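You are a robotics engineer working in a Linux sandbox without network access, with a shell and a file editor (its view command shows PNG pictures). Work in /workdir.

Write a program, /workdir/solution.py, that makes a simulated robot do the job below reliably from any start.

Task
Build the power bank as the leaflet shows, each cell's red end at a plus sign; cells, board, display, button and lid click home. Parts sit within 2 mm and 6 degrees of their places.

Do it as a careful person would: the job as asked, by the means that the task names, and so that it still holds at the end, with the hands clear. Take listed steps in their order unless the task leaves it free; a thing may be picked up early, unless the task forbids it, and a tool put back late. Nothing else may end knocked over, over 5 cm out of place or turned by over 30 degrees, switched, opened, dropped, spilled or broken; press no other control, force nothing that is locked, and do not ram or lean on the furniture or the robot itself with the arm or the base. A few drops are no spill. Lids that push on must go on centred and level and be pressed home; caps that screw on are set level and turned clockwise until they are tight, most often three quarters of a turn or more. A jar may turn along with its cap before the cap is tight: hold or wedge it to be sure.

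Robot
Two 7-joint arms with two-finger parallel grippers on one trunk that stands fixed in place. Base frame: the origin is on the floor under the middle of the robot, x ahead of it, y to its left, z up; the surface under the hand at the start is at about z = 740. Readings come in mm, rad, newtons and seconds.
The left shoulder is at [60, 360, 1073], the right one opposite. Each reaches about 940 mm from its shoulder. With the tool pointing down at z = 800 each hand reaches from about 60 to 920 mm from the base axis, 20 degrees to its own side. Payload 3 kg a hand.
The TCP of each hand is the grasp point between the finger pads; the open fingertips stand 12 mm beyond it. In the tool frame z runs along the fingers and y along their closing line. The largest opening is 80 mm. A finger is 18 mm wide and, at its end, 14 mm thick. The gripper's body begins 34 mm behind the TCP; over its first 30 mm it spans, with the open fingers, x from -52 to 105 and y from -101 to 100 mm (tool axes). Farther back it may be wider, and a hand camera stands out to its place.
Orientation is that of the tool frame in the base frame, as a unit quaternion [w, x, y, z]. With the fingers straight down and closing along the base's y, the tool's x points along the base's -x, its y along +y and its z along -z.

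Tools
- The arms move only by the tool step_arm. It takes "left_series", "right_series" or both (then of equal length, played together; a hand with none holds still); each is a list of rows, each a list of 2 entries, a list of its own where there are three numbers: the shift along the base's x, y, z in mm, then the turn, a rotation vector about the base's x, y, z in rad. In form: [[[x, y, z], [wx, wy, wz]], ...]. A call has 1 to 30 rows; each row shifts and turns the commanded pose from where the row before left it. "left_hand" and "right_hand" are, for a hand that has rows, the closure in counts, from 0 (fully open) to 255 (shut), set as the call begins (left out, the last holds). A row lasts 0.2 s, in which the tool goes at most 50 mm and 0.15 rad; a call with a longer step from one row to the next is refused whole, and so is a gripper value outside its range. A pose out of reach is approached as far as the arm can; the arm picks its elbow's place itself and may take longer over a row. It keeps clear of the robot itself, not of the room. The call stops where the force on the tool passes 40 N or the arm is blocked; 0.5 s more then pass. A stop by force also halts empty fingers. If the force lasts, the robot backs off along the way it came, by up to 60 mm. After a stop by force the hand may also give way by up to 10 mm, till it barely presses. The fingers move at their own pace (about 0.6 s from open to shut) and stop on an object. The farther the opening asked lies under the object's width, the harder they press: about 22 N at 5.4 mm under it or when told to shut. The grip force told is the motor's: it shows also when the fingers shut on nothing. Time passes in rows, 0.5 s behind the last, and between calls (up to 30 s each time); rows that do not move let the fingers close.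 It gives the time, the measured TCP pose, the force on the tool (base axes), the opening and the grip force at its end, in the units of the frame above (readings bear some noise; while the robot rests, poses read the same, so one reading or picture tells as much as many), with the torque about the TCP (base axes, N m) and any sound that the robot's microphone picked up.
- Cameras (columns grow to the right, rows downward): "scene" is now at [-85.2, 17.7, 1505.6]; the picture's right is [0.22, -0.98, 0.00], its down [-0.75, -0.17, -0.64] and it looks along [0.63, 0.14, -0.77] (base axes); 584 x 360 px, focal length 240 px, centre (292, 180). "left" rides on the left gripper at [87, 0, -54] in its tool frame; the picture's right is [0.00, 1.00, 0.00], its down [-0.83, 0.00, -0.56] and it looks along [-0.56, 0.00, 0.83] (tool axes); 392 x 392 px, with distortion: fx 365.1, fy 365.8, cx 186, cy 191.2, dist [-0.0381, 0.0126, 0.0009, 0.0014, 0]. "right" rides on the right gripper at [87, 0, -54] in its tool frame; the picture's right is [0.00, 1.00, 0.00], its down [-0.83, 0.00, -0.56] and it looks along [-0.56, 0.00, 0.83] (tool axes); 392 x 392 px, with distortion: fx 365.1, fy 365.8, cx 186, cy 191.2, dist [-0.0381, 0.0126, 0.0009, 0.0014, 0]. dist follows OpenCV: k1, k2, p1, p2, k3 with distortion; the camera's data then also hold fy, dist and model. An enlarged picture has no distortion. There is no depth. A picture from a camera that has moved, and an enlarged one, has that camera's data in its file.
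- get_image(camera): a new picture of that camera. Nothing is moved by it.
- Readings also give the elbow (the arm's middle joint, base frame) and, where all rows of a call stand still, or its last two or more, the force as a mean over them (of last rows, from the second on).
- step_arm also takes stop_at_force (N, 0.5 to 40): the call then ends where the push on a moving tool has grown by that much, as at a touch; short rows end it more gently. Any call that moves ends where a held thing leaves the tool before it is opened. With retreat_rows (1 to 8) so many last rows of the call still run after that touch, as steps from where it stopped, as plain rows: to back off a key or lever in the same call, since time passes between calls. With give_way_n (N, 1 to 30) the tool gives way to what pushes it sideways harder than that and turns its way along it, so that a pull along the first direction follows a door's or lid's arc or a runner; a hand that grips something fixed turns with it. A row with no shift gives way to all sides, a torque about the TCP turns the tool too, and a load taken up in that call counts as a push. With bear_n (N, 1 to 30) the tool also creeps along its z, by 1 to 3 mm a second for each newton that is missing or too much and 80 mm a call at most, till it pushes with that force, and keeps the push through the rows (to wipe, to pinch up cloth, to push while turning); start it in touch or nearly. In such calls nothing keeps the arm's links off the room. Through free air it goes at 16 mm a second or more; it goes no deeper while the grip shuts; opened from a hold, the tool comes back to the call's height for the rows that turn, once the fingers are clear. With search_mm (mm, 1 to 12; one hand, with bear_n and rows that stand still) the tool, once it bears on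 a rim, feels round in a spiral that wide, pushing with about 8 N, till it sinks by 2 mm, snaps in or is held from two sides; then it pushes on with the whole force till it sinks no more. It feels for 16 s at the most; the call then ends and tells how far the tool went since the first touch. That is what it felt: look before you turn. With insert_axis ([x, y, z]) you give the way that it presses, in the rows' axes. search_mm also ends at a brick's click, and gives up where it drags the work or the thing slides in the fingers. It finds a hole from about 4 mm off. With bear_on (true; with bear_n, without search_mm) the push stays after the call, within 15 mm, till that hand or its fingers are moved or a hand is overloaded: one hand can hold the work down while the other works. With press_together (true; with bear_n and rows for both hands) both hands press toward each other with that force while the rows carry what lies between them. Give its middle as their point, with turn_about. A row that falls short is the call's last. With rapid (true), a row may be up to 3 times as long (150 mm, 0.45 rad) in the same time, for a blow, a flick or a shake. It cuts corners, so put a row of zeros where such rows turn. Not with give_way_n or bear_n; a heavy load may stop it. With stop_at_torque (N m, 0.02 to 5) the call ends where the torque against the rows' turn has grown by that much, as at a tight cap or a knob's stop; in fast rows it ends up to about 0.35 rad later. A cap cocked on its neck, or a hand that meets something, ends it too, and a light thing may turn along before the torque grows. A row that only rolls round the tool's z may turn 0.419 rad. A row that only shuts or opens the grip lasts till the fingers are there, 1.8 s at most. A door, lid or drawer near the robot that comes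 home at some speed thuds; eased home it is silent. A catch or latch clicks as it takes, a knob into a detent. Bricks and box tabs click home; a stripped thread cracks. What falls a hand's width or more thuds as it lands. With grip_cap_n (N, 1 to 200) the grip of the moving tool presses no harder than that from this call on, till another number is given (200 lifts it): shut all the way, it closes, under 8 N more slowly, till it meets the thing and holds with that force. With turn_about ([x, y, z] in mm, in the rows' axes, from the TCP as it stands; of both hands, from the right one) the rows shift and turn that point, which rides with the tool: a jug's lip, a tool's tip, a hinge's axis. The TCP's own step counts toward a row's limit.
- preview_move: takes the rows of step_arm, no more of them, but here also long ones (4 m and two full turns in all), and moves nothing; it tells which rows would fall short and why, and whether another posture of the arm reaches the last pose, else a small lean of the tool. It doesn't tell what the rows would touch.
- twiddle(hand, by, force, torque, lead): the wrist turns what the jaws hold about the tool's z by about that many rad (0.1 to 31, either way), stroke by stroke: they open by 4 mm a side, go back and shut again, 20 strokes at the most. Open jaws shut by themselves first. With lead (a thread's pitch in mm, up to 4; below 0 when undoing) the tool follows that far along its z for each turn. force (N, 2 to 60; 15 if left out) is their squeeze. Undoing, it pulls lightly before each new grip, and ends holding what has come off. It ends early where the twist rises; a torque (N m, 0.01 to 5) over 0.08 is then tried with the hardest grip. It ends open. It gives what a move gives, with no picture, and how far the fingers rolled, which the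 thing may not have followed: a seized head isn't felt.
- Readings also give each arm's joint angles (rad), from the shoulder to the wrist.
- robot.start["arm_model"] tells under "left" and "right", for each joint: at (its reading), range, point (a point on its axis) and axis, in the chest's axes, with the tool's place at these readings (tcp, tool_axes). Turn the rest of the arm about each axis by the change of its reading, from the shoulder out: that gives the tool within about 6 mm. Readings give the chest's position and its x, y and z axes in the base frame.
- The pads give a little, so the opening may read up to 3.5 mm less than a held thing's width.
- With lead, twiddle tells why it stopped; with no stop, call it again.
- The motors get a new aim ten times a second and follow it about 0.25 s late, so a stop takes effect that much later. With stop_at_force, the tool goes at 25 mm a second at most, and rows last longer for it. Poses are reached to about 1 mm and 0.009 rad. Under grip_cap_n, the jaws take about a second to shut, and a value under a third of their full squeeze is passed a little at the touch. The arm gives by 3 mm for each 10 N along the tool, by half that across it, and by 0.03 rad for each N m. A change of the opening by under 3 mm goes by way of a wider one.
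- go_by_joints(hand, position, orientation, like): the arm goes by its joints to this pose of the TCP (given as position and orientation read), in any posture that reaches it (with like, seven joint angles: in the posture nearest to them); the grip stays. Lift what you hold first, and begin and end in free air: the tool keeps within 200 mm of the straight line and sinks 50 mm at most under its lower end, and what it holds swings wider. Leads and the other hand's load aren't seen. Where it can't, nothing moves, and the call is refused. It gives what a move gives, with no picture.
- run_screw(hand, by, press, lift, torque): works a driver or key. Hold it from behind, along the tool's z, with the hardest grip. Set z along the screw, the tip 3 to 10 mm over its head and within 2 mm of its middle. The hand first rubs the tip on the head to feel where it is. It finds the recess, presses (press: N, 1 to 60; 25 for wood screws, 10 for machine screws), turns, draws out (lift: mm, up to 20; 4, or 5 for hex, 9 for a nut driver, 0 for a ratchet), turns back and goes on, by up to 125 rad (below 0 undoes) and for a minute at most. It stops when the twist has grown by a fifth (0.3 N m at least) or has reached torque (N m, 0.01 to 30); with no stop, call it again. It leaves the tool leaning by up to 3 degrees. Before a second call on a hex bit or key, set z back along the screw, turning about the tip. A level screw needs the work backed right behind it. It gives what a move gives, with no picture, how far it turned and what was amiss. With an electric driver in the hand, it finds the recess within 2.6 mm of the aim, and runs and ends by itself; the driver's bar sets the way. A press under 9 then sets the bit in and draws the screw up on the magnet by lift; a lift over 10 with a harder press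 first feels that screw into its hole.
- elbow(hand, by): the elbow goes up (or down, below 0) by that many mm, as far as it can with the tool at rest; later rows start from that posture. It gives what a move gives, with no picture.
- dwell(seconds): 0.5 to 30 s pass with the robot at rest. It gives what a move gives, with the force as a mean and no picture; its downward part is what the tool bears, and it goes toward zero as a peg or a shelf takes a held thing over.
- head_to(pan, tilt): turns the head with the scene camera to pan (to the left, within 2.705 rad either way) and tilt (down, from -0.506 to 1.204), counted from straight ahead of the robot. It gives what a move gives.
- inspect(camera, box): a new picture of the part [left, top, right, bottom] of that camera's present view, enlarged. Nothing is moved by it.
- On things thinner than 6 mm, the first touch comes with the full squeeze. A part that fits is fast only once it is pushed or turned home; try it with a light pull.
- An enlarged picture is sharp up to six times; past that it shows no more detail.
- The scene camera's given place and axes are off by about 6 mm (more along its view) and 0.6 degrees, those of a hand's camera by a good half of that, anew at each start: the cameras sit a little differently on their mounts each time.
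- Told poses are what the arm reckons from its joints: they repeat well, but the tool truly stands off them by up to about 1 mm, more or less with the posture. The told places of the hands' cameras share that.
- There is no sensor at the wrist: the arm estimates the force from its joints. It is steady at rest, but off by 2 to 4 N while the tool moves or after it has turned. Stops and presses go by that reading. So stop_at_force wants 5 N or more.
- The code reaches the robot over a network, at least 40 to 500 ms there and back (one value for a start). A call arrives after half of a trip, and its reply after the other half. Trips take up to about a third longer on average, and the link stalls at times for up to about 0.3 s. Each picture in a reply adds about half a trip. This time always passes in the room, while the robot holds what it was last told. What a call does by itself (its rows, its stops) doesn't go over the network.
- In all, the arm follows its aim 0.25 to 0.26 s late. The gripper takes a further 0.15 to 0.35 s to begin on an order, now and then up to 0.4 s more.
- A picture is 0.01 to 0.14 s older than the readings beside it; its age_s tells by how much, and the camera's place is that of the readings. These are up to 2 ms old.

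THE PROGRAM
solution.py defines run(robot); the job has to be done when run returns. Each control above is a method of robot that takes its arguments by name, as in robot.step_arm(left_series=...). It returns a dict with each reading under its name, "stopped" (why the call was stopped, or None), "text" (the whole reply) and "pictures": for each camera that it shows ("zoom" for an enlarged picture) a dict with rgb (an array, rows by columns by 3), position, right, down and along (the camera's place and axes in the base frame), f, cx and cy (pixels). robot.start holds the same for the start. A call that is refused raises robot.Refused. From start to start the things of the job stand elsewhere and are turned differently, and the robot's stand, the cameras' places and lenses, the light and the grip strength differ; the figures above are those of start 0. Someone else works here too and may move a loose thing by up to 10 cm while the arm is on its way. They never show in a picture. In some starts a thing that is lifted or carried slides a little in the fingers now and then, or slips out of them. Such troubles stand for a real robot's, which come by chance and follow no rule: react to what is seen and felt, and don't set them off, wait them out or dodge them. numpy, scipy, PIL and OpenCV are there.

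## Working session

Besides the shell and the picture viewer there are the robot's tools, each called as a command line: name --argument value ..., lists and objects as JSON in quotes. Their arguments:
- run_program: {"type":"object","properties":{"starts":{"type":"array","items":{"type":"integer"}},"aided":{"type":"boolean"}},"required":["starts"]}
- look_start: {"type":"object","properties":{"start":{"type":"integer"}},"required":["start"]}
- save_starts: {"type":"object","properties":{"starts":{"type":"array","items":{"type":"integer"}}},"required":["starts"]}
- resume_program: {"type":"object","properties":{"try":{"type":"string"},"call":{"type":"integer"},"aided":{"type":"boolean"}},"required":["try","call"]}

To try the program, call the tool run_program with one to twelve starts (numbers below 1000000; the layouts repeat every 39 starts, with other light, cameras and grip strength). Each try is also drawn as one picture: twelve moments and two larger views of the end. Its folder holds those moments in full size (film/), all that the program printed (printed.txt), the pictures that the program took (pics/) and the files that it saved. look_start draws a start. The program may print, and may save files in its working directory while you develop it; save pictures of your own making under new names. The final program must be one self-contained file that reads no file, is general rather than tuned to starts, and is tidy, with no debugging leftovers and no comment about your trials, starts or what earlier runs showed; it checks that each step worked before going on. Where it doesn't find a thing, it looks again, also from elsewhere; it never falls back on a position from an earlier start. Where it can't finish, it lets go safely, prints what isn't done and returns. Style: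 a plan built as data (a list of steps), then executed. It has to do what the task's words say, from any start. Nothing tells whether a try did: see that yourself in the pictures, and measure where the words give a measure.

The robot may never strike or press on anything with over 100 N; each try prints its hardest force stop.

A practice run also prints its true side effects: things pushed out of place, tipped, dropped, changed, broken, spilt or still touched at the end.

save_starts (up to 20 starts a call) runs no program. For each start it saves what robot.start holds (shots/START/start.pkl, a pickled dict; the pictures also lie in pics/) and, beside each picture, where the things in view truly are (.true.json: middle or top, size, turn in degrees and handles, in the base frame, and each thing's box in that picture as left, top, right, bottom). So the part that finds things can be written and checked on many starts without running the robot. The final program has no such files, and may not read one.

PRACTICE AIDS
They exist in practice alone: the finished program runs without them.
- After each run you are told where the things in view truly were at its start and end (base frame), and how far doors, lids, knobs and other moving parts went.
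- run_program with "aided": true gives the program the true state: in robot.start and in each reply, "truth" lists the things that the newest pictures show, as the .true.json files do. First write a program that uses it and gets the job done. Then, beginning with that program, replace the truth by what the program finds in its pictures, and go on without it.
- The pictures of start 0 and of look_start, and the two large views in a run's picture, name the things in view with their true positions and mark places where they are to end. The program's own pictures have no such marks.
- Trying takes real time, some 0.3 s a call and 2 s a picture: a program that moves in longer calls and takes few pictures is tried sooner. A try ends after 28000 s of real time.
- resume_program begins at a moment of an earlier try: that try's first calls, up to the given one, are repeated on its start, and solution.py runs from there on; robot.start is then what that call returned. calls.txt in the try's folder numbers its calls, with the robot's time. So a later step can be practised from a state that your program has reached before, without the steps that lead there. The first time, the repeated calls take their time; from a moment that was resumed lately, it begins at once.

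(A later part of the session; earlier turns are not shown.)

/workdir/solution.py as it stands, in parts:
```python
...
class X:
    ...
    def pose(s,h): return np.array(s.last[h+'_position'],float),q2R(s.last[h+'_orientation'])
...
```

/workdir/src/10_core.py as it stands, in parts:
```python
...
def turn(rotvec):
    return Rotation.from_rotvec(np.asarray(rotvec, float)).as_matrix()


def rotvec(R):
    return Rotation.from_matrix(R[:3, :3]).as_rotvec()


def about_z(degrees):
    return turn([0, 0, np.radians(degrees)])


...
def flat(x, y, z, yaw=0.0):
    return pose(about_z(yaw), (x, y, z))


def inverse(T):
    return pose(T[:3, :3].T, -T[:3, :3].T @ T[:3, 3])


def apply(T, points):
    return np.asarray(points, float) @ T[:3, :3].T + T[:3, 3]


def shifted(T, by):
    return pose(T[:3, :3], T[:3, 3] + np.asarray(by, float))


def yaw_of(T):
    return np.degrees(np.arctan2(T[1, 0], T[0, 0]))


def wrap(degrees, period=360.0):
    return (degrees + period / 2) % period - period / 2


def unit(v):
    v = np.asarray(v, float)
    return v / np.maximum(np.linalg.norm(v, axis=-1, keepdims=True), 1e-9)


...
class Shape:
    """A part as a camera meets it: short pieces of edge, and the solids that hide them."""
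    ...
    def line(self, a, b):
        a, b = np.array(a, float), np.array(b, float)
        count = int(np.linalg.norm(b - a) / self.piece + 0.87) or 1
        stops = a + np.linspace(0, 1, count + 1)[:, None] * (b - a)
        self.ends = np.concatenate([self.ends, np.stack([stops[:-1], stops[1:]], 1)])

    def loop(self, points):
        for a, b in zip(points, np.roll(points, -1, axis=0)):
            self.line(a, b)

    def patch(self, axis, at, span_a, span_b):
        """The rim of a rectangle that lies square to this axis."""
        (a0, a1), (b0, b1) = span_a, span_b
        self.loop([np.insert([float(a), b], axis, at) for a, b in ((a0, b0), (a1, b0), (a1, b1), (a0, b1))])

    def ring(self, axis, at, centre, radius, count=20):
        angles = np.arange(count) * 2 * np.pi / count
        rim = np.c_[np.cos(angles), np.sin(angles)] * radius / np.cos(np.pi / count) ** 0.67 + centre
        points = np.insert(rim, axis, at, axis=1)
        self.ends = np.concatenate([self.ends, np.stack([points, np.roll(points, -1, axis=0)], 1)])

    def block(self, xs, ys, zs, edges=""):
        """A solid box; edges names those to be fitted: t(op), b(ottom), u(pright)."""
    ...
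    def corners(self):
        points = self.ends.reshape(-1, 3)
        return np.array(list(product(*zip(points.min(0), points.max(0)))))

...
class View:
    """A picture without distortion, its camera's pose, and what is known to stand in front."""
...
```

View /workdir/tmp/m.png

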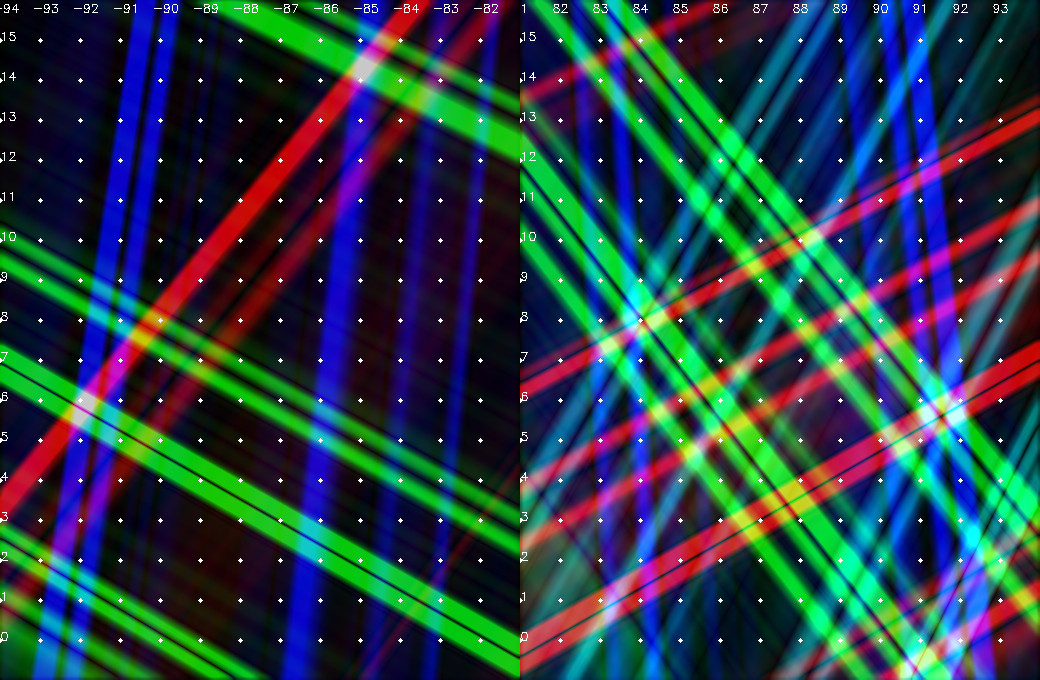

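```bash
cd /workdir; cat > src/20_shapes.py <<'E'
# ---------------------------------------------------------------- the kit (mm, z = 0 at a part's underside)

FLOOR = 1.57
CHANNEL = 11.11
PLUS_MARKS = (-25.94, 44.68)
MINUS_MARKS = (-74.01, -3.43)
CELL_RADIUS = 9.17
SOCKET = (-3.63, 6.0)
SWITCH = (-3.63, -13.05)
SIDES = (-1, 1)


def case_shape():
    s = Shape(6.0)
    s.block((-92, 92), (-24.3, 24.3), (0, FLOOR))
    long, wide = 4.06, 0.95
    arm = np.array([(long, -wide), (long, wide), (wide, wide)])
    cross = np.concatenate([arm @ about_z(a)[:2, :2].T for a in (0, 90, 180, 270)])
    for k in SIDES:
        s.block((-92, 92), (k * 20.75, k * 24.32), (0, 9))
        s.block((-92, 92), (k * 20.75, k * 21.86), (9, 10.75), "t")
        s.line((-92, k * 24.32, 9), (92, k * 24.32, 9))
        s.line((-92, k * 21.86, 9), (92, k * 21.86, 9))
        for x in (-92, 92):
            s.line((x, k * 24.32, FLOOR), (x, k * 24.32, 9))
            s.line((x, k * 21.86, 9), (x, k * 24.32, 9))
        s.block((k * 91.2, k * 91.9), (-18.3, 18.3), (FLOOR, 5.6))
        s.line((k * 91.9, -18.3, 5.6), (k * 91.9, 18.3, 5.6))
        for x in MINUS_MARKS:
            s.patch(2, FLOOR, (x - wide, x + wide), (k * CHANNEL - long, k * CHANNEL + long))
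        for x in PLUS_MARKS:
            s.loop([(x + a, k * CHANNEL + b, FLOOR) for a, b in cross])
        for x in (61, 79):
            s.ring(2, 5.58, (x, k * 15), 2.56, 10)
            s.rod(2, (FLOOR, 5.58), (x, k * 15), 2.56)
        s.block((55.7, 84.4), (k * 19.3, k * 20.75), (FLOOR, 7.5))
    for xs in ((-84.88, -83.02), (53.9, 55.73)):
        s.block(xs, (-20.69, 20.69), (FLOOR, 14.31), "t")
    for xs in ((-83.02, -16.81), (-12.36, 53.9)):
        s.block(xs, (-1.48, 1.48), (FLOOR, 10.75), "t")
    s.block((83.4, 84.38), (-19.3, 19.3), (FLOOR, 8.02))
    s.line((84.38, -19.3, 8.02), (84.38, 19.3, 8.02))
    return s


def bridge_shape():
    s = Shape(3.5)
    s.block((-1.84, 1.84), (-20.3, 20.3), (0, 17.0), "tbu")
    for x, y in product((-1.84, 1.84), (-CHANNEL, CHANNEL)):
        s.ring(0, x, (y, 9.17), 4.58, 14)
    return s


def torch_shape():
    s = Shape(3.5)
    s.block((-2.3, 2.3), (-20.3, 20.3), (0, 18.7), "tbu")
    for x in (-2.3, 2.3):
        s.ring(0, x, (0, 9.35), 6.6, 16)
        s.ring(0, x, (0, 9.35), 3.55, 12)
    return s


def port_shape():
    s = Shape(3.5)
    s.block((-2.3, 2.3), (-20.3, 20.3), (0, 18.7), "tbu")
    for x, k in product((-2.3, 2.3), SIDES):
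        s.patch(0, x, (k * 2.64, k * 16.45), (5.4, 11.1))
        s.patch(0, x, (k * 3.45, k * 15.65), (6.2, 10.3))
    return s


def cell_shape():
    """The cell lies along x about its middle, the red end toward +x."""
    s = Shape(5.0)
    s.rod(0, (-32.2, 32.2), (0, 0), 8.75)
    s.rod(0, (-31.7, 31.7), (0, 0), CELL_RADIUS, (-31, 31))
    s.ring(0, 24.3, (0, 0), CELL_RADIUS, 24)
    for x in (-32.2, 32.2):
        s.ring(0, x, (0, 0), 8.75, 24)
    return s


def board_shape():
    s = Shape(3.5)
    s.block((-12.98, 12.98), (-19.03, 19.03), (0.1, 1.04), "tb")
    xs, ys = (-12.06, 4.85), (-5.38, 17.94)
    s.block(xs, ys, (1.04, 9.28), "bu")
    s.patch(2, 11.04, xs, ys)
    for x in (xs[0], xs[1] - 0.8):
        s.block((x, x + 0.8), ys, (9.28, 11.04))
    for y in (ys[0], ys[1] - 0.8):
        s.block(xs, (y, y + 0.8), (9.28, 11.04))
    for k in range(-4, 5):
        s.ring(2, 9.28, (SOCKET[0], SOCKET[1] + 2 * k), 0.66, 4)
    s.block((SWITCH[0] - 3.89, SWITCH[0] + 3.89), (SWITCH[1] - 3.89, SWITCH[1] + 3.89), (1.04, 8.82), "tu")
    s.rod(2, (8.82, 13), SWITCH, 1.81, (8.82, 10.8))
    for k in SIDES:
        s.block((6.05, 12.92), (k * 3.12, k * 15.88), (1.04, 6.66), "tu")
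    return s


def display_shape():
    s = Shape(3.0)
    s.block((-6.96, 6.96), (-10.5, 10.5), (0, 4.92), "tbu")
    s.patch(2, 4.92, (-6.03, 6.03), (-9.55, 9.55))
    for k in (-1.5, -0.5, 0.5, 1.5):
        s.patch(2, 4.92, (-3.6, 3.6), (k * 4.05 - 1.45, k * 4.05 + 1.45))
    return s


def button_shape():
    s = Shape(2.5)
    s.rod(2, (0, 8.9), (0, 0), 5.22, (0.7, 8.5))
    s.rod(2, (0, 9.7), (0, 0), 4.44)
    s.ring(2, 9.7, (0, 0), 4.44, 16)
    s.ring(2, 0, (0, 0), 5.22, 16)
    return s


def lid_shape():
    s = Shape(6.0)
    s.block((-91.95, 91.95), (-24.12, 24.12), (11.5, 13.5), "t")
    for k in SIDES:
        s.block((-91.95, 91.95), (k * 22.2, k * 24.12), (0, 13.5))
        s.line((-91.95, k * 24.12, 0), (91.95, k * 24.12, 0))
        for x in (-91.95, 91.95):
            s.line((x, k * 24.12, 0), (x, k * 24.12, 13.5))
    s.ring(2, 13.5, (66.37, SWITCH[1]), 5.71, 16)
    s.patch(2, 13.5, (59.93, 72.81), (-3.96, 15.94))
    return s


def finger_shape(opening):
    """Both fingers in the tool frame, with the edges that the hand's own camera sees on them."""
    s = Shape(3.0)
    for k in SIDES:
        def y(outward):
            return k * (opening / 2 + outward)
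        s.block((-9, 8.8), (y(-0.6), y(14.3)), (-5.5, 9.8))
        s.block((-6, 6), (y(-0.6), y(14.3)), (9.8, 12))
        s.block((-11, 11), (y(7), y(22)), (-34, -5.5))
        s.line((8.8, y(9.45), -5), (8.8, y(9.45), 8))
        s.line((8.8, y(14.3), -5), (8.8, y(14.3), 8))
        s.line((8.8, y(1), 9.75), (8.8, y(13), 9.75))
        s.line((8.8, y(1), -5.35), (8.8, y(7.5), -5.35))
    return s
E
cat > src/30_hand.py <<'E'
# ---------------------------------------------------------------- the hands

FINGERS_DOWN = np.diag([-1.0, 1.0, -1.0])
CAMERA_MOUNT = pose(np.array([[0, -0.82687, -0.56239], [1, 0, 0], [0, -0.56239, 0.82687]]), (86.5, 0, -53.1))
FINGERTIP = 12.0
STILL = [[0.0, 0.0, 0.0], [0.0, 0.0, 0.0]]


def tool_pose(p, heading, lean=(0, 0, 0)):
    """The tool at p, fingers down; at heading 0 its camera is on the robot's side."""
    return pose(turn(lean) @ about_z(heading) @ FINGERS_DOWN, p)


def heading_and_lean(T):
    axis = np.cross(-UP, T[:3, 2])
    lean = unit(axis) * np.arctan2(np.linalg.norm(axis), -T[2, 2])
    return yaw_of(turn(-lean) @ T[:3, :3] @ FINGERS_DOWN), lean


class Hand:
    """One arm with its gripper and camera. Poses are in the frame in which its camera is told."""

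    def __init__(self, robot, name):
        self.robot, self.name = robot, name
        self.side = 1 if name == "left" else -1
        self.shoulder = np.array([60.0, 360.0 * self.side, 1073.0])
        self.reading = robot.start
        self.offset = np.zeros(3)
        self.correction = np.eye(4)
        self.calibrated = False
        self.lens = robot.start["pictures"][name]

    def read(self, what):
        return np.array(self.reading[f"{self.name}_{what}"], float)

    @property
    def T(self):
        w, x, y, z = self.read("orientation")
        return pose(Rotation.from_quat([x, y, z, w]).as_matrix(), self.read("position") + self.offset)

    @property
    def opening(self):
        return float(self.read("gripper_width"))

    def bearing(self, p):
        return np.degrees(np.arctan2(p[1] - self.shoulder[1], p[0] - self.shoulder[0]))

    def twist(self, T):
        """Degrees that the wrist is turned from the middle of its range at this pose."""
        return wrap(heading_and_lean(T)[0] - self.bearing(T[:3, 3]) + 45 * self.side)

    def play(self, rows, opening=None, **options):
        """Plays rows and returns whether they ran to their end."""
        if opening is not None:
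            options[f"{self.name}_hand"] = int(np.clip(round(255 * (1 - opening / 80)), 0, 255))
        for start in range(0, len(rows), 30):
            self.reading = self.robot.step_arm(**{f"{self.name}_series": rows[start:start + 30]}, **options)
            if self.reading["stopped"]:
                return False
        return True

    def rows_to(self, goal, start, stride, swing=7.0):
        """Rows along a straight line, the wrist turning the way that keeps it within its range."""
        (heading, lean), (goal_heading, goal_lean) = heading_and_lean(start), heading_and_lean(goal)
        roll = self.twist(goal) - self.twist(start) + self.bearing(goal[:3, 3]) - self.bearing(start[:3, 3])
        way = goal[:3, 3] - start[:3, 3]
        arc = abs(roll) + np.degrees(np.linalg.norm(goal_lean - lean))
        count = int(max(np.linalg.norm(way) / stride, arc / swing)) + 1
        weights = np.r_[0.5, np.ones(count - 1), 0.5] if count > 2 else np.ones(count)
        shares = np.r_[0, np.cumsum(weights)] / weights.sum()
        stops = [tool_pose(start[:3, 3] + s * way, heading + s * roll, lean + s * (goal_lean - lean)) for s in shares]
        return [[(b[:3, 3] - a[:3, 3]).tolist(), rotvec(b[:3, :3] @ a[:3, :3].T).tolist()] for a, b in zip(stops, stops[1:])]

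    def move(self, *goals, stride=45.0, rest=4, **options):
        rows, start = [], self.T
        for goal in goals:
            rows, start = rows + self.rows_to(goal, start, stride), goal
        return self.play(rows + [STILL] * rest, **options)

    def miss(self, goal):
        return np.linalg.norm(goal[:3, 3] - self.T[:3, 3])

    def set_opening(self, opening, rest=4):
        self.play([STILL] * rest, opening=opening)

    def look(self, points=None, border=0.0):
        """A picture from the hand's camera, enlarged to these points and a border in mm around them."""
        height, width = self.lens["rgb"].shape[:2]
        box = np.array([0, 0, width, height])
        if points is not None:
            q = apply(inverse(self.T @ CAMERA_MOUNT @ self.correction), points)
            q[:, 2] = np.maximum(q[:, 2], 30)
            pixels = np.array([self.lens["cx"], self.lens["cy"]]) + self.lens["f"] * q[:, :2] / q[:, 2:]
            pad = border * self.lens["f"] / q[:, 2:]
            low, high = np.maximum((pixels - pad).min(0), 0), np.minimum((pixels + pad).max(0), box[2:])
            side = np.clip((high - low).max(), width / 6, min(width, height))
            corner = np.clip((low + high - side) / 2, 0, box[2:] - side)
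            box = np.r_[corner, corner + side]
        picture = self.robot.inspect(camera=self.name, box=[int(round(v)) for v in box])["pictures"]["zoom"]
        view = View(picture, self.correction)
        view.tool = view.told @ inverse(CAMERA_MOUNT)
        view.hiders = [(finger_shape(self.opening), view.tool)]
        self.offset = view.tool[:3, 3] - self.read("position")
        return view
E
cat > dev/build.sh <<'E'
#!/bin/bash
# usage: build.sh [extra files]  -> solution.py from src/[0-3]* + extras, or all of src when no extras
cd /workdir
python3 - "$@" <<'P'
import sys,glob
extra=sys.argv[1:]
files=sorted(glob.glob('src/*.py'))
if extra and extra[0]=='--low': files=[f for f in files if f[4] in '0123']; extra=extra[1:]
open('solution.py','w').write('\n\n\n'.join(open(f).read().strip('\n') for f in files+extra)+'\n')
P
python3 -m py_compile solution.py && wc -l solution.py
E
chmod +x dev/build.sh
cat > dev/exp1.py <<'E'
import pickle
LOG=[]
def grip_pose(along,tips,centre=(0,0),flip=False):
    return tool_pose((centre[0],centre[1],tips+FINGERTIP),(90 if along=='x' else 0)+180*flip)
def say(*a): print(*[np.round(x,2).tolist() if isinstance(x,(np.ndarray,float)) else x for x in a])
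def six(T): return np.r_[T[:3,3],np.degrees(rotvec(T))]
def status(h,tag):
    r=h.reading; extra=[l for l in r['text'].split('\n') if not l.startswith(('left','right','chest','head','time'))]
    say('   ',tag,h.T[:3,3],'F',h.read('contact_force'),'w',h.opening,float(h.read('grasp_force')),r['stopped'],extra)
def keep(tag,v,items): LOG.append((tag,dict(rgb=v.rgb,f=v.f,cx=v.centre[0],cy=v.centre[1],position=v.T[:3,3],right=v.T[:3,0],down=v.T[:3,1],along=v.T[:3,2]),v.tool,items))
CASE=case_shape()
def calibrate(h,C,others=()):
    head=min((yaw_of(C)+90,yaw_of(C)-90),key=lambda a:abs(wrap(a)))
    T=tool_pose(C[:3,3]+[0,0,150],head); T=shifted(T,about_z(head)@[10,0,0])
    h.move(T,opening=30,rest=6)
    vf=h.look(apply(h.T,[(9,-30,-6),(9,30,12)]),8); vf.hiders=[]
    vs=[h.look(apply(C,[(k*92,-25,0),(k*92,25,10),(k*10,-25,0),(k*10,25,10)]),10) for k in SIDES]
    F=finger_shape(h.opening)
    for it in range(2):
        f=fit(F,vf.tool,[vf],3.5 if it==0 else .5,(.01,.01,.5),axes=vf.tool[:3,:3])
        h.correction=inverse(vf.told)@vf.tool@inverse(f.T)@vf.T
        for v in vs+[vf]: v.T=v.told@h.correction
        c=fit(CASE,C,vs,2 if it==0 else .7,(.5,.5,1),others); 
        level=turn(np.cross(c.T[:3,2],UP)); W=pose(level,vs[0].eye-level@vs[0].eye)
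        h.correction=inverse(vs[0].told)@W@vs[0].T; C=W@c.T
        for v in vs+[vf]: v.T=v.told@h.correction
        say('calib',h.name,six(h.correction),f.support,f.count,c.support,c.count,six(C))
    f=fit(F,vf.tool,[vf],.5,.001); h.correction=inverse(vf.told)@vf.tool@inverse(f.T)@vf.T
    for v in vs+[vf]: v.T=v.told@h.correction
    c=fit(CASE,C,vs,.7,(0,0,.3),others); say('calib',six(h.correction),six(c.T))
    keep('fing',vf,[]); keep('case',vs[0],[]); keep('case',vs[1],[])
    return c.T
def run(robot):
    try: main(robot)
    finally: pickle.dump(LOG,open('log.pkl','wb'))
def main(robot):
    H={n:Hand(robot,n) for n in('left','right')}
    park=lambda h: h.move(shifted(h.T,[0,0,max(0,880-h.T[2,3])]),tool_pose((480,500*h.side,950),0),rest=0)
    C=flat(559,104,740,-81); placed=[]
    jobs=[('bridge','right',bridge_shape(),flat(583,-106,744,-75),flat(-14.62,0,FLOOR),('y',10.5),41,0,11),
      ('cell1','left',cell_shape(),flat(549,273,753,-88),flat(-49.85,CHANNEL,10.75),('x',3.5),65,5.0,18),
      ('cell2','left',cell_shape(),flat(419,247,749,102),flat(-49.85,-CHANNEL,10.75),('x',3.5),65,5.0,18),
      ('cell3','left',cell_shape(),flat(551,440,749,-2),flat(20.55,CHANNEL,10.75),('x',3.5),65,6.3,18),
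      ('cell4','left',cell_shape(),flat(751,317,749,78),flat(20.55,-CHANNEL,10.75),('x',3.5),65,6.3,18),
      ('board','right',board_shape(),flat(473,-8,740,-53),flat(70,0,5.58),('y',5.8,(-3.6,0.5)),35,0,10),
      ('display','right',display_shape(),flat(529,-194,751,-75),flat(70+SOCKET[0],SOCKET[1],5.58+9.28),('y',2.0),21,2.1,4),
      ('button','right',button_shape(),flat(456,-182,751,-75),flat(70+SWITCH[0],SWITCH[1],5.58+9.3),('y',5.7),10.4,0,5),
      ('torch','right',torch_shape(),flat(604,-187,744,-75),flat(-88,0,FLOOR),('y',13.8),41,0,20),
      ('port','right',port_shape(),flat(594,-146,744,-75),flat(88,0,FLOOR),('y',12),41,0,20),
      ('lid','right',lid_shape(),flat(403,37,740,-112),flat(0,0,9),('y',4,(22,0)),48.4,0,17)]
    cur=None
    for name,hn,S,P,home,g,width,early,entry in jobs:
        h=H[hn]; say('=====',name)
        if cur is not h:
            park(H['left' if hn=='right' else 'right']); cur=h
            if not h.calibrated: C=calibrate(h,C,[(s,C@t) for s,t in placed]); h.calibrated=True
        G=min((grip_pose(*g,flip=f) if len(g)==3 else grip_pose(*g,(0,0),f) for f in (False,True)),key=lambda G:max(abs(h.twist(P@G)),abs(h.twist(C@home@G))))
        if name=='lid': G=grip_pose('y',4,(22,0),False)
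        say('twists',h.twist(P@G),h.twist(C@home@G))
        op=min(80,width+14)
        over=shifted(P@G,[0,0,50]); side=over[:3,0]*-45
        h.move(shifted(h.T,[0,0,max(0,820-h.T[2,3])]),shifted(over,side+[0,0,15]),opening=op,rest=6)
        v1=h.look(apply(P,S.corners()),6)
        h.move(shifted(P@G,[0,0,30]),rest=6)
        v2=h.look(apply(P,S.corners()),6)
        f=fit(S,P,[v1,v2],1.2,(0,0,1.) if name!='button' else 0); say('found',six(f.T),f.support,f.count,'single',fit(S,f.T,[v1],1.,0).T[:3,3],fit(S,f.T,[v2],1.,0).T[:3,3]); P=f.T
        keep(name+' v1',v1,[(name,P)]); keep(name+' v2',v2,[(name,P)])
        h.move(shifted(P@G,[0,0,8]),stride=15); h.move(P@G,stride=5); say('grasp err',six(inverse(P@G)@h.T))
        h.set_opening(0,7); status(h,'gripped'); grasp=inverse(h.T)@P
        h.move(shifted(h.T,[0,0,45]),stride=15,rest=0)
        hover=shifted(C@home@inverse(grasp),[0,0,entry+3])
        h.move(shifted(hover,[0,0,h.T[2,3]-hover[2,3]+10]),hover,stride=30,rest=6); status(h,'hover')
        for it in range(4):
            v=h.look(np.r_[apply(h.T@grasp,S.corners()),apply(C@home,S.corners())],18)
            f=fit(S,v.tool@grasp,[v],(1,.5,1),(1,3 if 'cell' not in name else 0,1),axes=v.tool[:3,:3]); grasp=inverse(v.tool)@f.T
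            oth=[(S,f.T)]+[(s,C@t) for s,t in placed]
            c=fit(CASE,C,[v],.7,(0,0,.3),oth); C=c.T
            keep(name+' hover',v,[(name,f.T),('case',C)])
            goal=shifted(C@home,[0,0,entry+3]); e=six(inverse(goal)@f.T)
            say('inhand',six(inverse(G@np.eye(4))@np.eye(4)@inverse(grasp)@np.eye(4)),round(f.support,2),f.count,'case',six(C)[[0,1,2,5]],round(c.support,2),c.count,'err',e)
            if np.abs(e[:2]).max()<.15 and np.abs(e[3:]).max()<.4: break
            h.move(goal@inverse(f.T)@h.T,stride=3,rest=5)
        end=shifted(C@home,[0,0,early])@inverse(grasp)
        h.move(shifted(end,[0,0,min(entry,6)]),stride=3,stop_at_force=8); say('mid err',six(inverse(C@home)@h.T@grasp)); status(h,'mid')
        h.move(end,stride=1,stop_at_force=8); say('end err',six(inverse(C@home)@h.T@grasp)); status(h,'end')
        if name in('board','button','lid'):
            h.play([STILL]*10,bear_n=15); say('bear',six(inverse(C@home)@h.T@grasp)); status(h,'bear')
            h.move(shifted(h.T,[0,0,3]),stride=1) if False else None
        h.set_opening(width+6,5); status(h,'open')
        h.move(shifted(h.T,[0,0,30]),stride=8,rest=6)
        def check(tag):
            v=h.look(apply(C@home,S.corners()),18); oth=[(s,C@t) for s,t in placed]
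            f=fit(S,C@home,[v],(.7,.7,2),(1,2,1) if 'cell' not in name else (0,2,1),[(CASE,C)]+oth,axes=C[:3,:3]); c=fit(CASE,C,[v],.7,(0,0,.3),oth+[(S,f.T)])
            say(tag,six(inverse(c.T@home)@f.T),round(f.support,2),f.count,'case',six(c.T)[[0,1,2,5]],round(c.support,2),c.count); keep(name+' '+tag,v,[(name,f.T),('case',c.T)])
        check('released')
        if name not in('bridge','torch','port'):
            top=S.corners()[:,2].max() if name!='board' else 11.04
            at=(SOCKET[0],9) if name=='board' else (0,0)
            Pp=C@home@tool_pose((*at,top+FINGERTIP),0); Pp[:3,:3]=end[:3,:3]
            h.move(shifted(Pp,[0,0,12]),opening=0,rest=5); h.move(shifted(Pp,[0,0,5]),stride=3)
            for k in range(12):
                h.move(shifted(h.T,[0,0,-1]),stride=1,rest=3,stop_at_force=30); say('   press dz',float(h.T[2,3]-Pp[2,3]),h.read('contact_force'),h.reading['stopped'],[l for l in h.reading['text'].split('\n') if not l.startswith(('left','right','chest','head','time'))])
                if h.read('contact_force')[2]>22 or h.reading['stopped']: break
            h.move(shifted(Pp,[0,0,30]),stride=8,opening=width+10,rest=6); check('pressed')
        placed.append((S,home))
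    park(h)
E
dev/build.sh --low dev/exp1.py
```

```text
694 solution.py
```

run_program --starts '[18]'

```text
start 18: the program ran to its end; ended at 679 s after 379 calls; force stops 0; side effects: none; picture: runs/009_start18/film.png
truly, at the start (base frame, mm): power bank case middle [559.0, 104.0, 747.0], turned -81.0 degrees; contact bridge middle [583.0, -106.0, 752.0], turned -75.0 degrees; port plate middle [594.0, -146.0, 753.0], turned -75.0 degrees; torch plate middle [604.0, -187.0, 753.0], turned -75.0 degrees; round cell middle [419.0, 247.0, 749.0], turned 102.0 degrees; round cell middle [549.0, 273.0, 753.0], turned -88.0 degrees; round cell middle [551.0, 440.0, 749.0], turned -2.0 degrees; round cell middle [751.0, 317.0, 749.0], turned 78.0 degrees; charging board middle [473.0, -8.0, 747.0], turned -53.0 degrees; charge display middle [529.0, -194.0, 754.0], turned -75.0 degrees; button cap middle [456.0, -182.0, 756.0], turned -75.0 degrees; power bank lid middle [403.0, 37.0, 747.0], turned -112.0 degrees; cell board middle [574.0, 274.0, 746.0], turned -88.0 degrees; fittings board middle [526.0, -164.0, 745.0], turned -75.0 degrees; torch lamp middle [538.0, -352.0, 754.0], turned -90.0 degrees; round loudspeaker middle [588.0, -352.0, 754.0], turned -90.0 degrees
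truly, at the end (base frame, mm): power bank case middle [489.0, 60.0, 747.0], turned -84.0 degrees; contact bridge middle [488.0, 75.0, 750.0], turned -84.0 degrees; port plate middle [538.0, 19.0, 749.0], turned -80.0 degrees; torch plate middle [590.0, 173.0, 742.0], turned 88.0 degrees; round cell middle [473.0, 108.0, 751.0], turned -84.0 degrees; round cell middle [495.0, 110.0, 751.0], turned -84.0 degrees; round cell middle [502.0, 41.0, 751.0], turned -84.0 degrees; round cell middle [480.0, 39.0, 751.0], turned -84.0 degrees; charging board middle [459.0, 21.0, 756.0], turned -84.0 degrees; power bank lid middle [525.0, 104.0, 757.0], turned -72.0 degrees; microphone middle [538.0, -430.0, 753.0], turned -90.0 degrees; back shell middle [475.0, -585.0, 745.0], turned -90.0 degrees; main board middle [475.0, -390.0, 752.0], turned -90.0 degrees; earpiece middle [538.0, -390.0, 753.0], turned -90.0 degrees; square camera middle [588.0, -430.0, 754.0], turned -90.0 degrees; small parts board middle [560.0, -390.0, 745.0], turned -90.0 degrees
] F [-1.7, 0.9, -0.5] w 46.6 0.1 None []
released [1.04, -0.93, -1.22, -0.5, 2.0, -0.24] 0.41 77 case [551.41, 114.22, 743.91, -78.69] 0.22 72
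===== lid
twists 154.63 -165.75
found [403.87, 36.33, 739.7, 0.0, 0.0, -111.77] 0.9 160 single [403.85, 36.25, 739.6] [403.87, 36.36, 739.73]
grasp err [-0.73, -0.09, -0.07, 0.35, 0.1, -0.16]
    gripped [395.36, 15.26, 755.67] F [1.1, 0.0, 0.7] w 48.1 28.6 None []
    hover [555.26, 91.16, 788.27] F [-5.9, 9.9, -5.4] w 48.1 28.9 None []
inhand [-0.71, 0.02, 0.46, 0.33, -0.01, -0.13] 0.81 26 case [552.22, 113.5, 743.97, -78.45] 0.0 0 err [-0.45, -1.96, 0.03, 0.24, 0.16, 0.19]
inhand [-0.7, -0.02, 0.4, 0.33, -0.09, -0.08] 0.78 26 case [552.22, 113.5, 743.97, -78.45] 0.0 0 err [0.04, 0.49, 0.7, 0.25, 0.23, -0.24]
inhand [-0.7, -0.01, 0.41, 0.33, -0.07, -0.09] 0.8 26 case [552.22, 113.5, 743.97, -78.45] 0.0 0 err [-0.06, 0.4, -0.62, -0.25, -0.29, -0.28]
inhand [-0.69, -0.03, 0.38, 0.33, -0.12, -0.07] 0.77 26 case [552.22, 113.5, 743.97, -78.45] 0.0 0 err [0.08, 0.08, 0.72, -0.2, 0.24, 0.24]
mid err [0.07, -0.28, 7.51, 0.15, -0.03, 0.39]
    mid [556.59, 91.16, 776.11] F [-0.7, -0.7, 4.7] w 48.1 29.1 None []
end err [-0.32, 0.22, 6.92, -0.22, 0.25, 0.07]
    end [556.99, 91.56, 775.41] F [0.2, -0.4, 1.0] w 48.1 29.2 stopped in row 8 (right hand): the force on the tool changed by as much as was asked; the commanded pose now lies on the row's line, as far along as the tool got ["stopped in row 8 (right hand): the force on the tool changed by as much as was asked; the commanded pose now lies on the row's line, as far along as the tool got"]
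bear [-0.92, 1.16, 5.98, -0.05, 0.4, -0.34]
    bear [557.59, 92.26, 774.41] F [0.0, -0.9, 14.1] w 48.1 28.9 None []
    open [557.59, 92.36, 774.81] F [-0.6, -0.2, 0.1] w 54.0 0.0 None []
released [0.38, -2.04, -1.79, 0.68, -1.0, -2.85] 0.14 77 case [552.97, 113.66, 744.16, -78.23] 0.14 9
   press dz 5.46 [0.2, -0.3, 2.9] None []
   press dz 4.96 [0.1, -0.3, 4.6] None []
   press dz 4.56 [-0.7, -0.2, 6.2] None []
   press dz 4.36 [0.9, -0.4, 8.2] None []
   press dz 4.26 [0.2, -0.2, 7.9] None []
   press dz 4.06 [0.1, 0.6, 8.8] None []
   press dz 3.96 [0.3, -0.4, 11.3] None []
   press dz 3.76 [-1.6, -1.5, 12.8] None []
   press dz 3.56 [-1.1, -0.4, 14.7] None []
   press dz 3.26 [0.0, -1.5, 16.2] None []
   press dz 3.26 [-1.0, 0.5, 16.6] None []
   press dz 2.96 [-0.5, 0.3, 18.8] None []
pressed [-0.54, 0.9, -3.18, 0.1, 1.83, 1.02] 0.14 66 case [552.22, 113.5, 743.97, -78.45] 0.0 0
```

```bash
cd /workdir; ls . src dev runs; wc -l src/* dev/*.py
```

```text
.:
__pycache__
dev
mont.py
pics
runs
shots
solution.py
src
start0
tmp

dev:
ba.py
ba0.py
build.sh
exp1.py
geo.py
layouts.py
pshapes.py
xlib.py

runs:
002_start1
004_start0
005_start0
006_start0
007_start0
008_start18
009_start18

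src:
00_head.py
10_core.py
20_shapes.py
30_hand.py
    9 src/00_head.py
  321 src/10_core.py
  146 src/20_shapes.py
  104 src/30_hand.py
   48 dev/ba.py
   36 dev/ba0.py
  106 dev/exp1.py
   34 dev/geo.py
   29 dev/layouts.py
   74 dev/pshapes.py
   54 dev/xlib.py
  961 total
```

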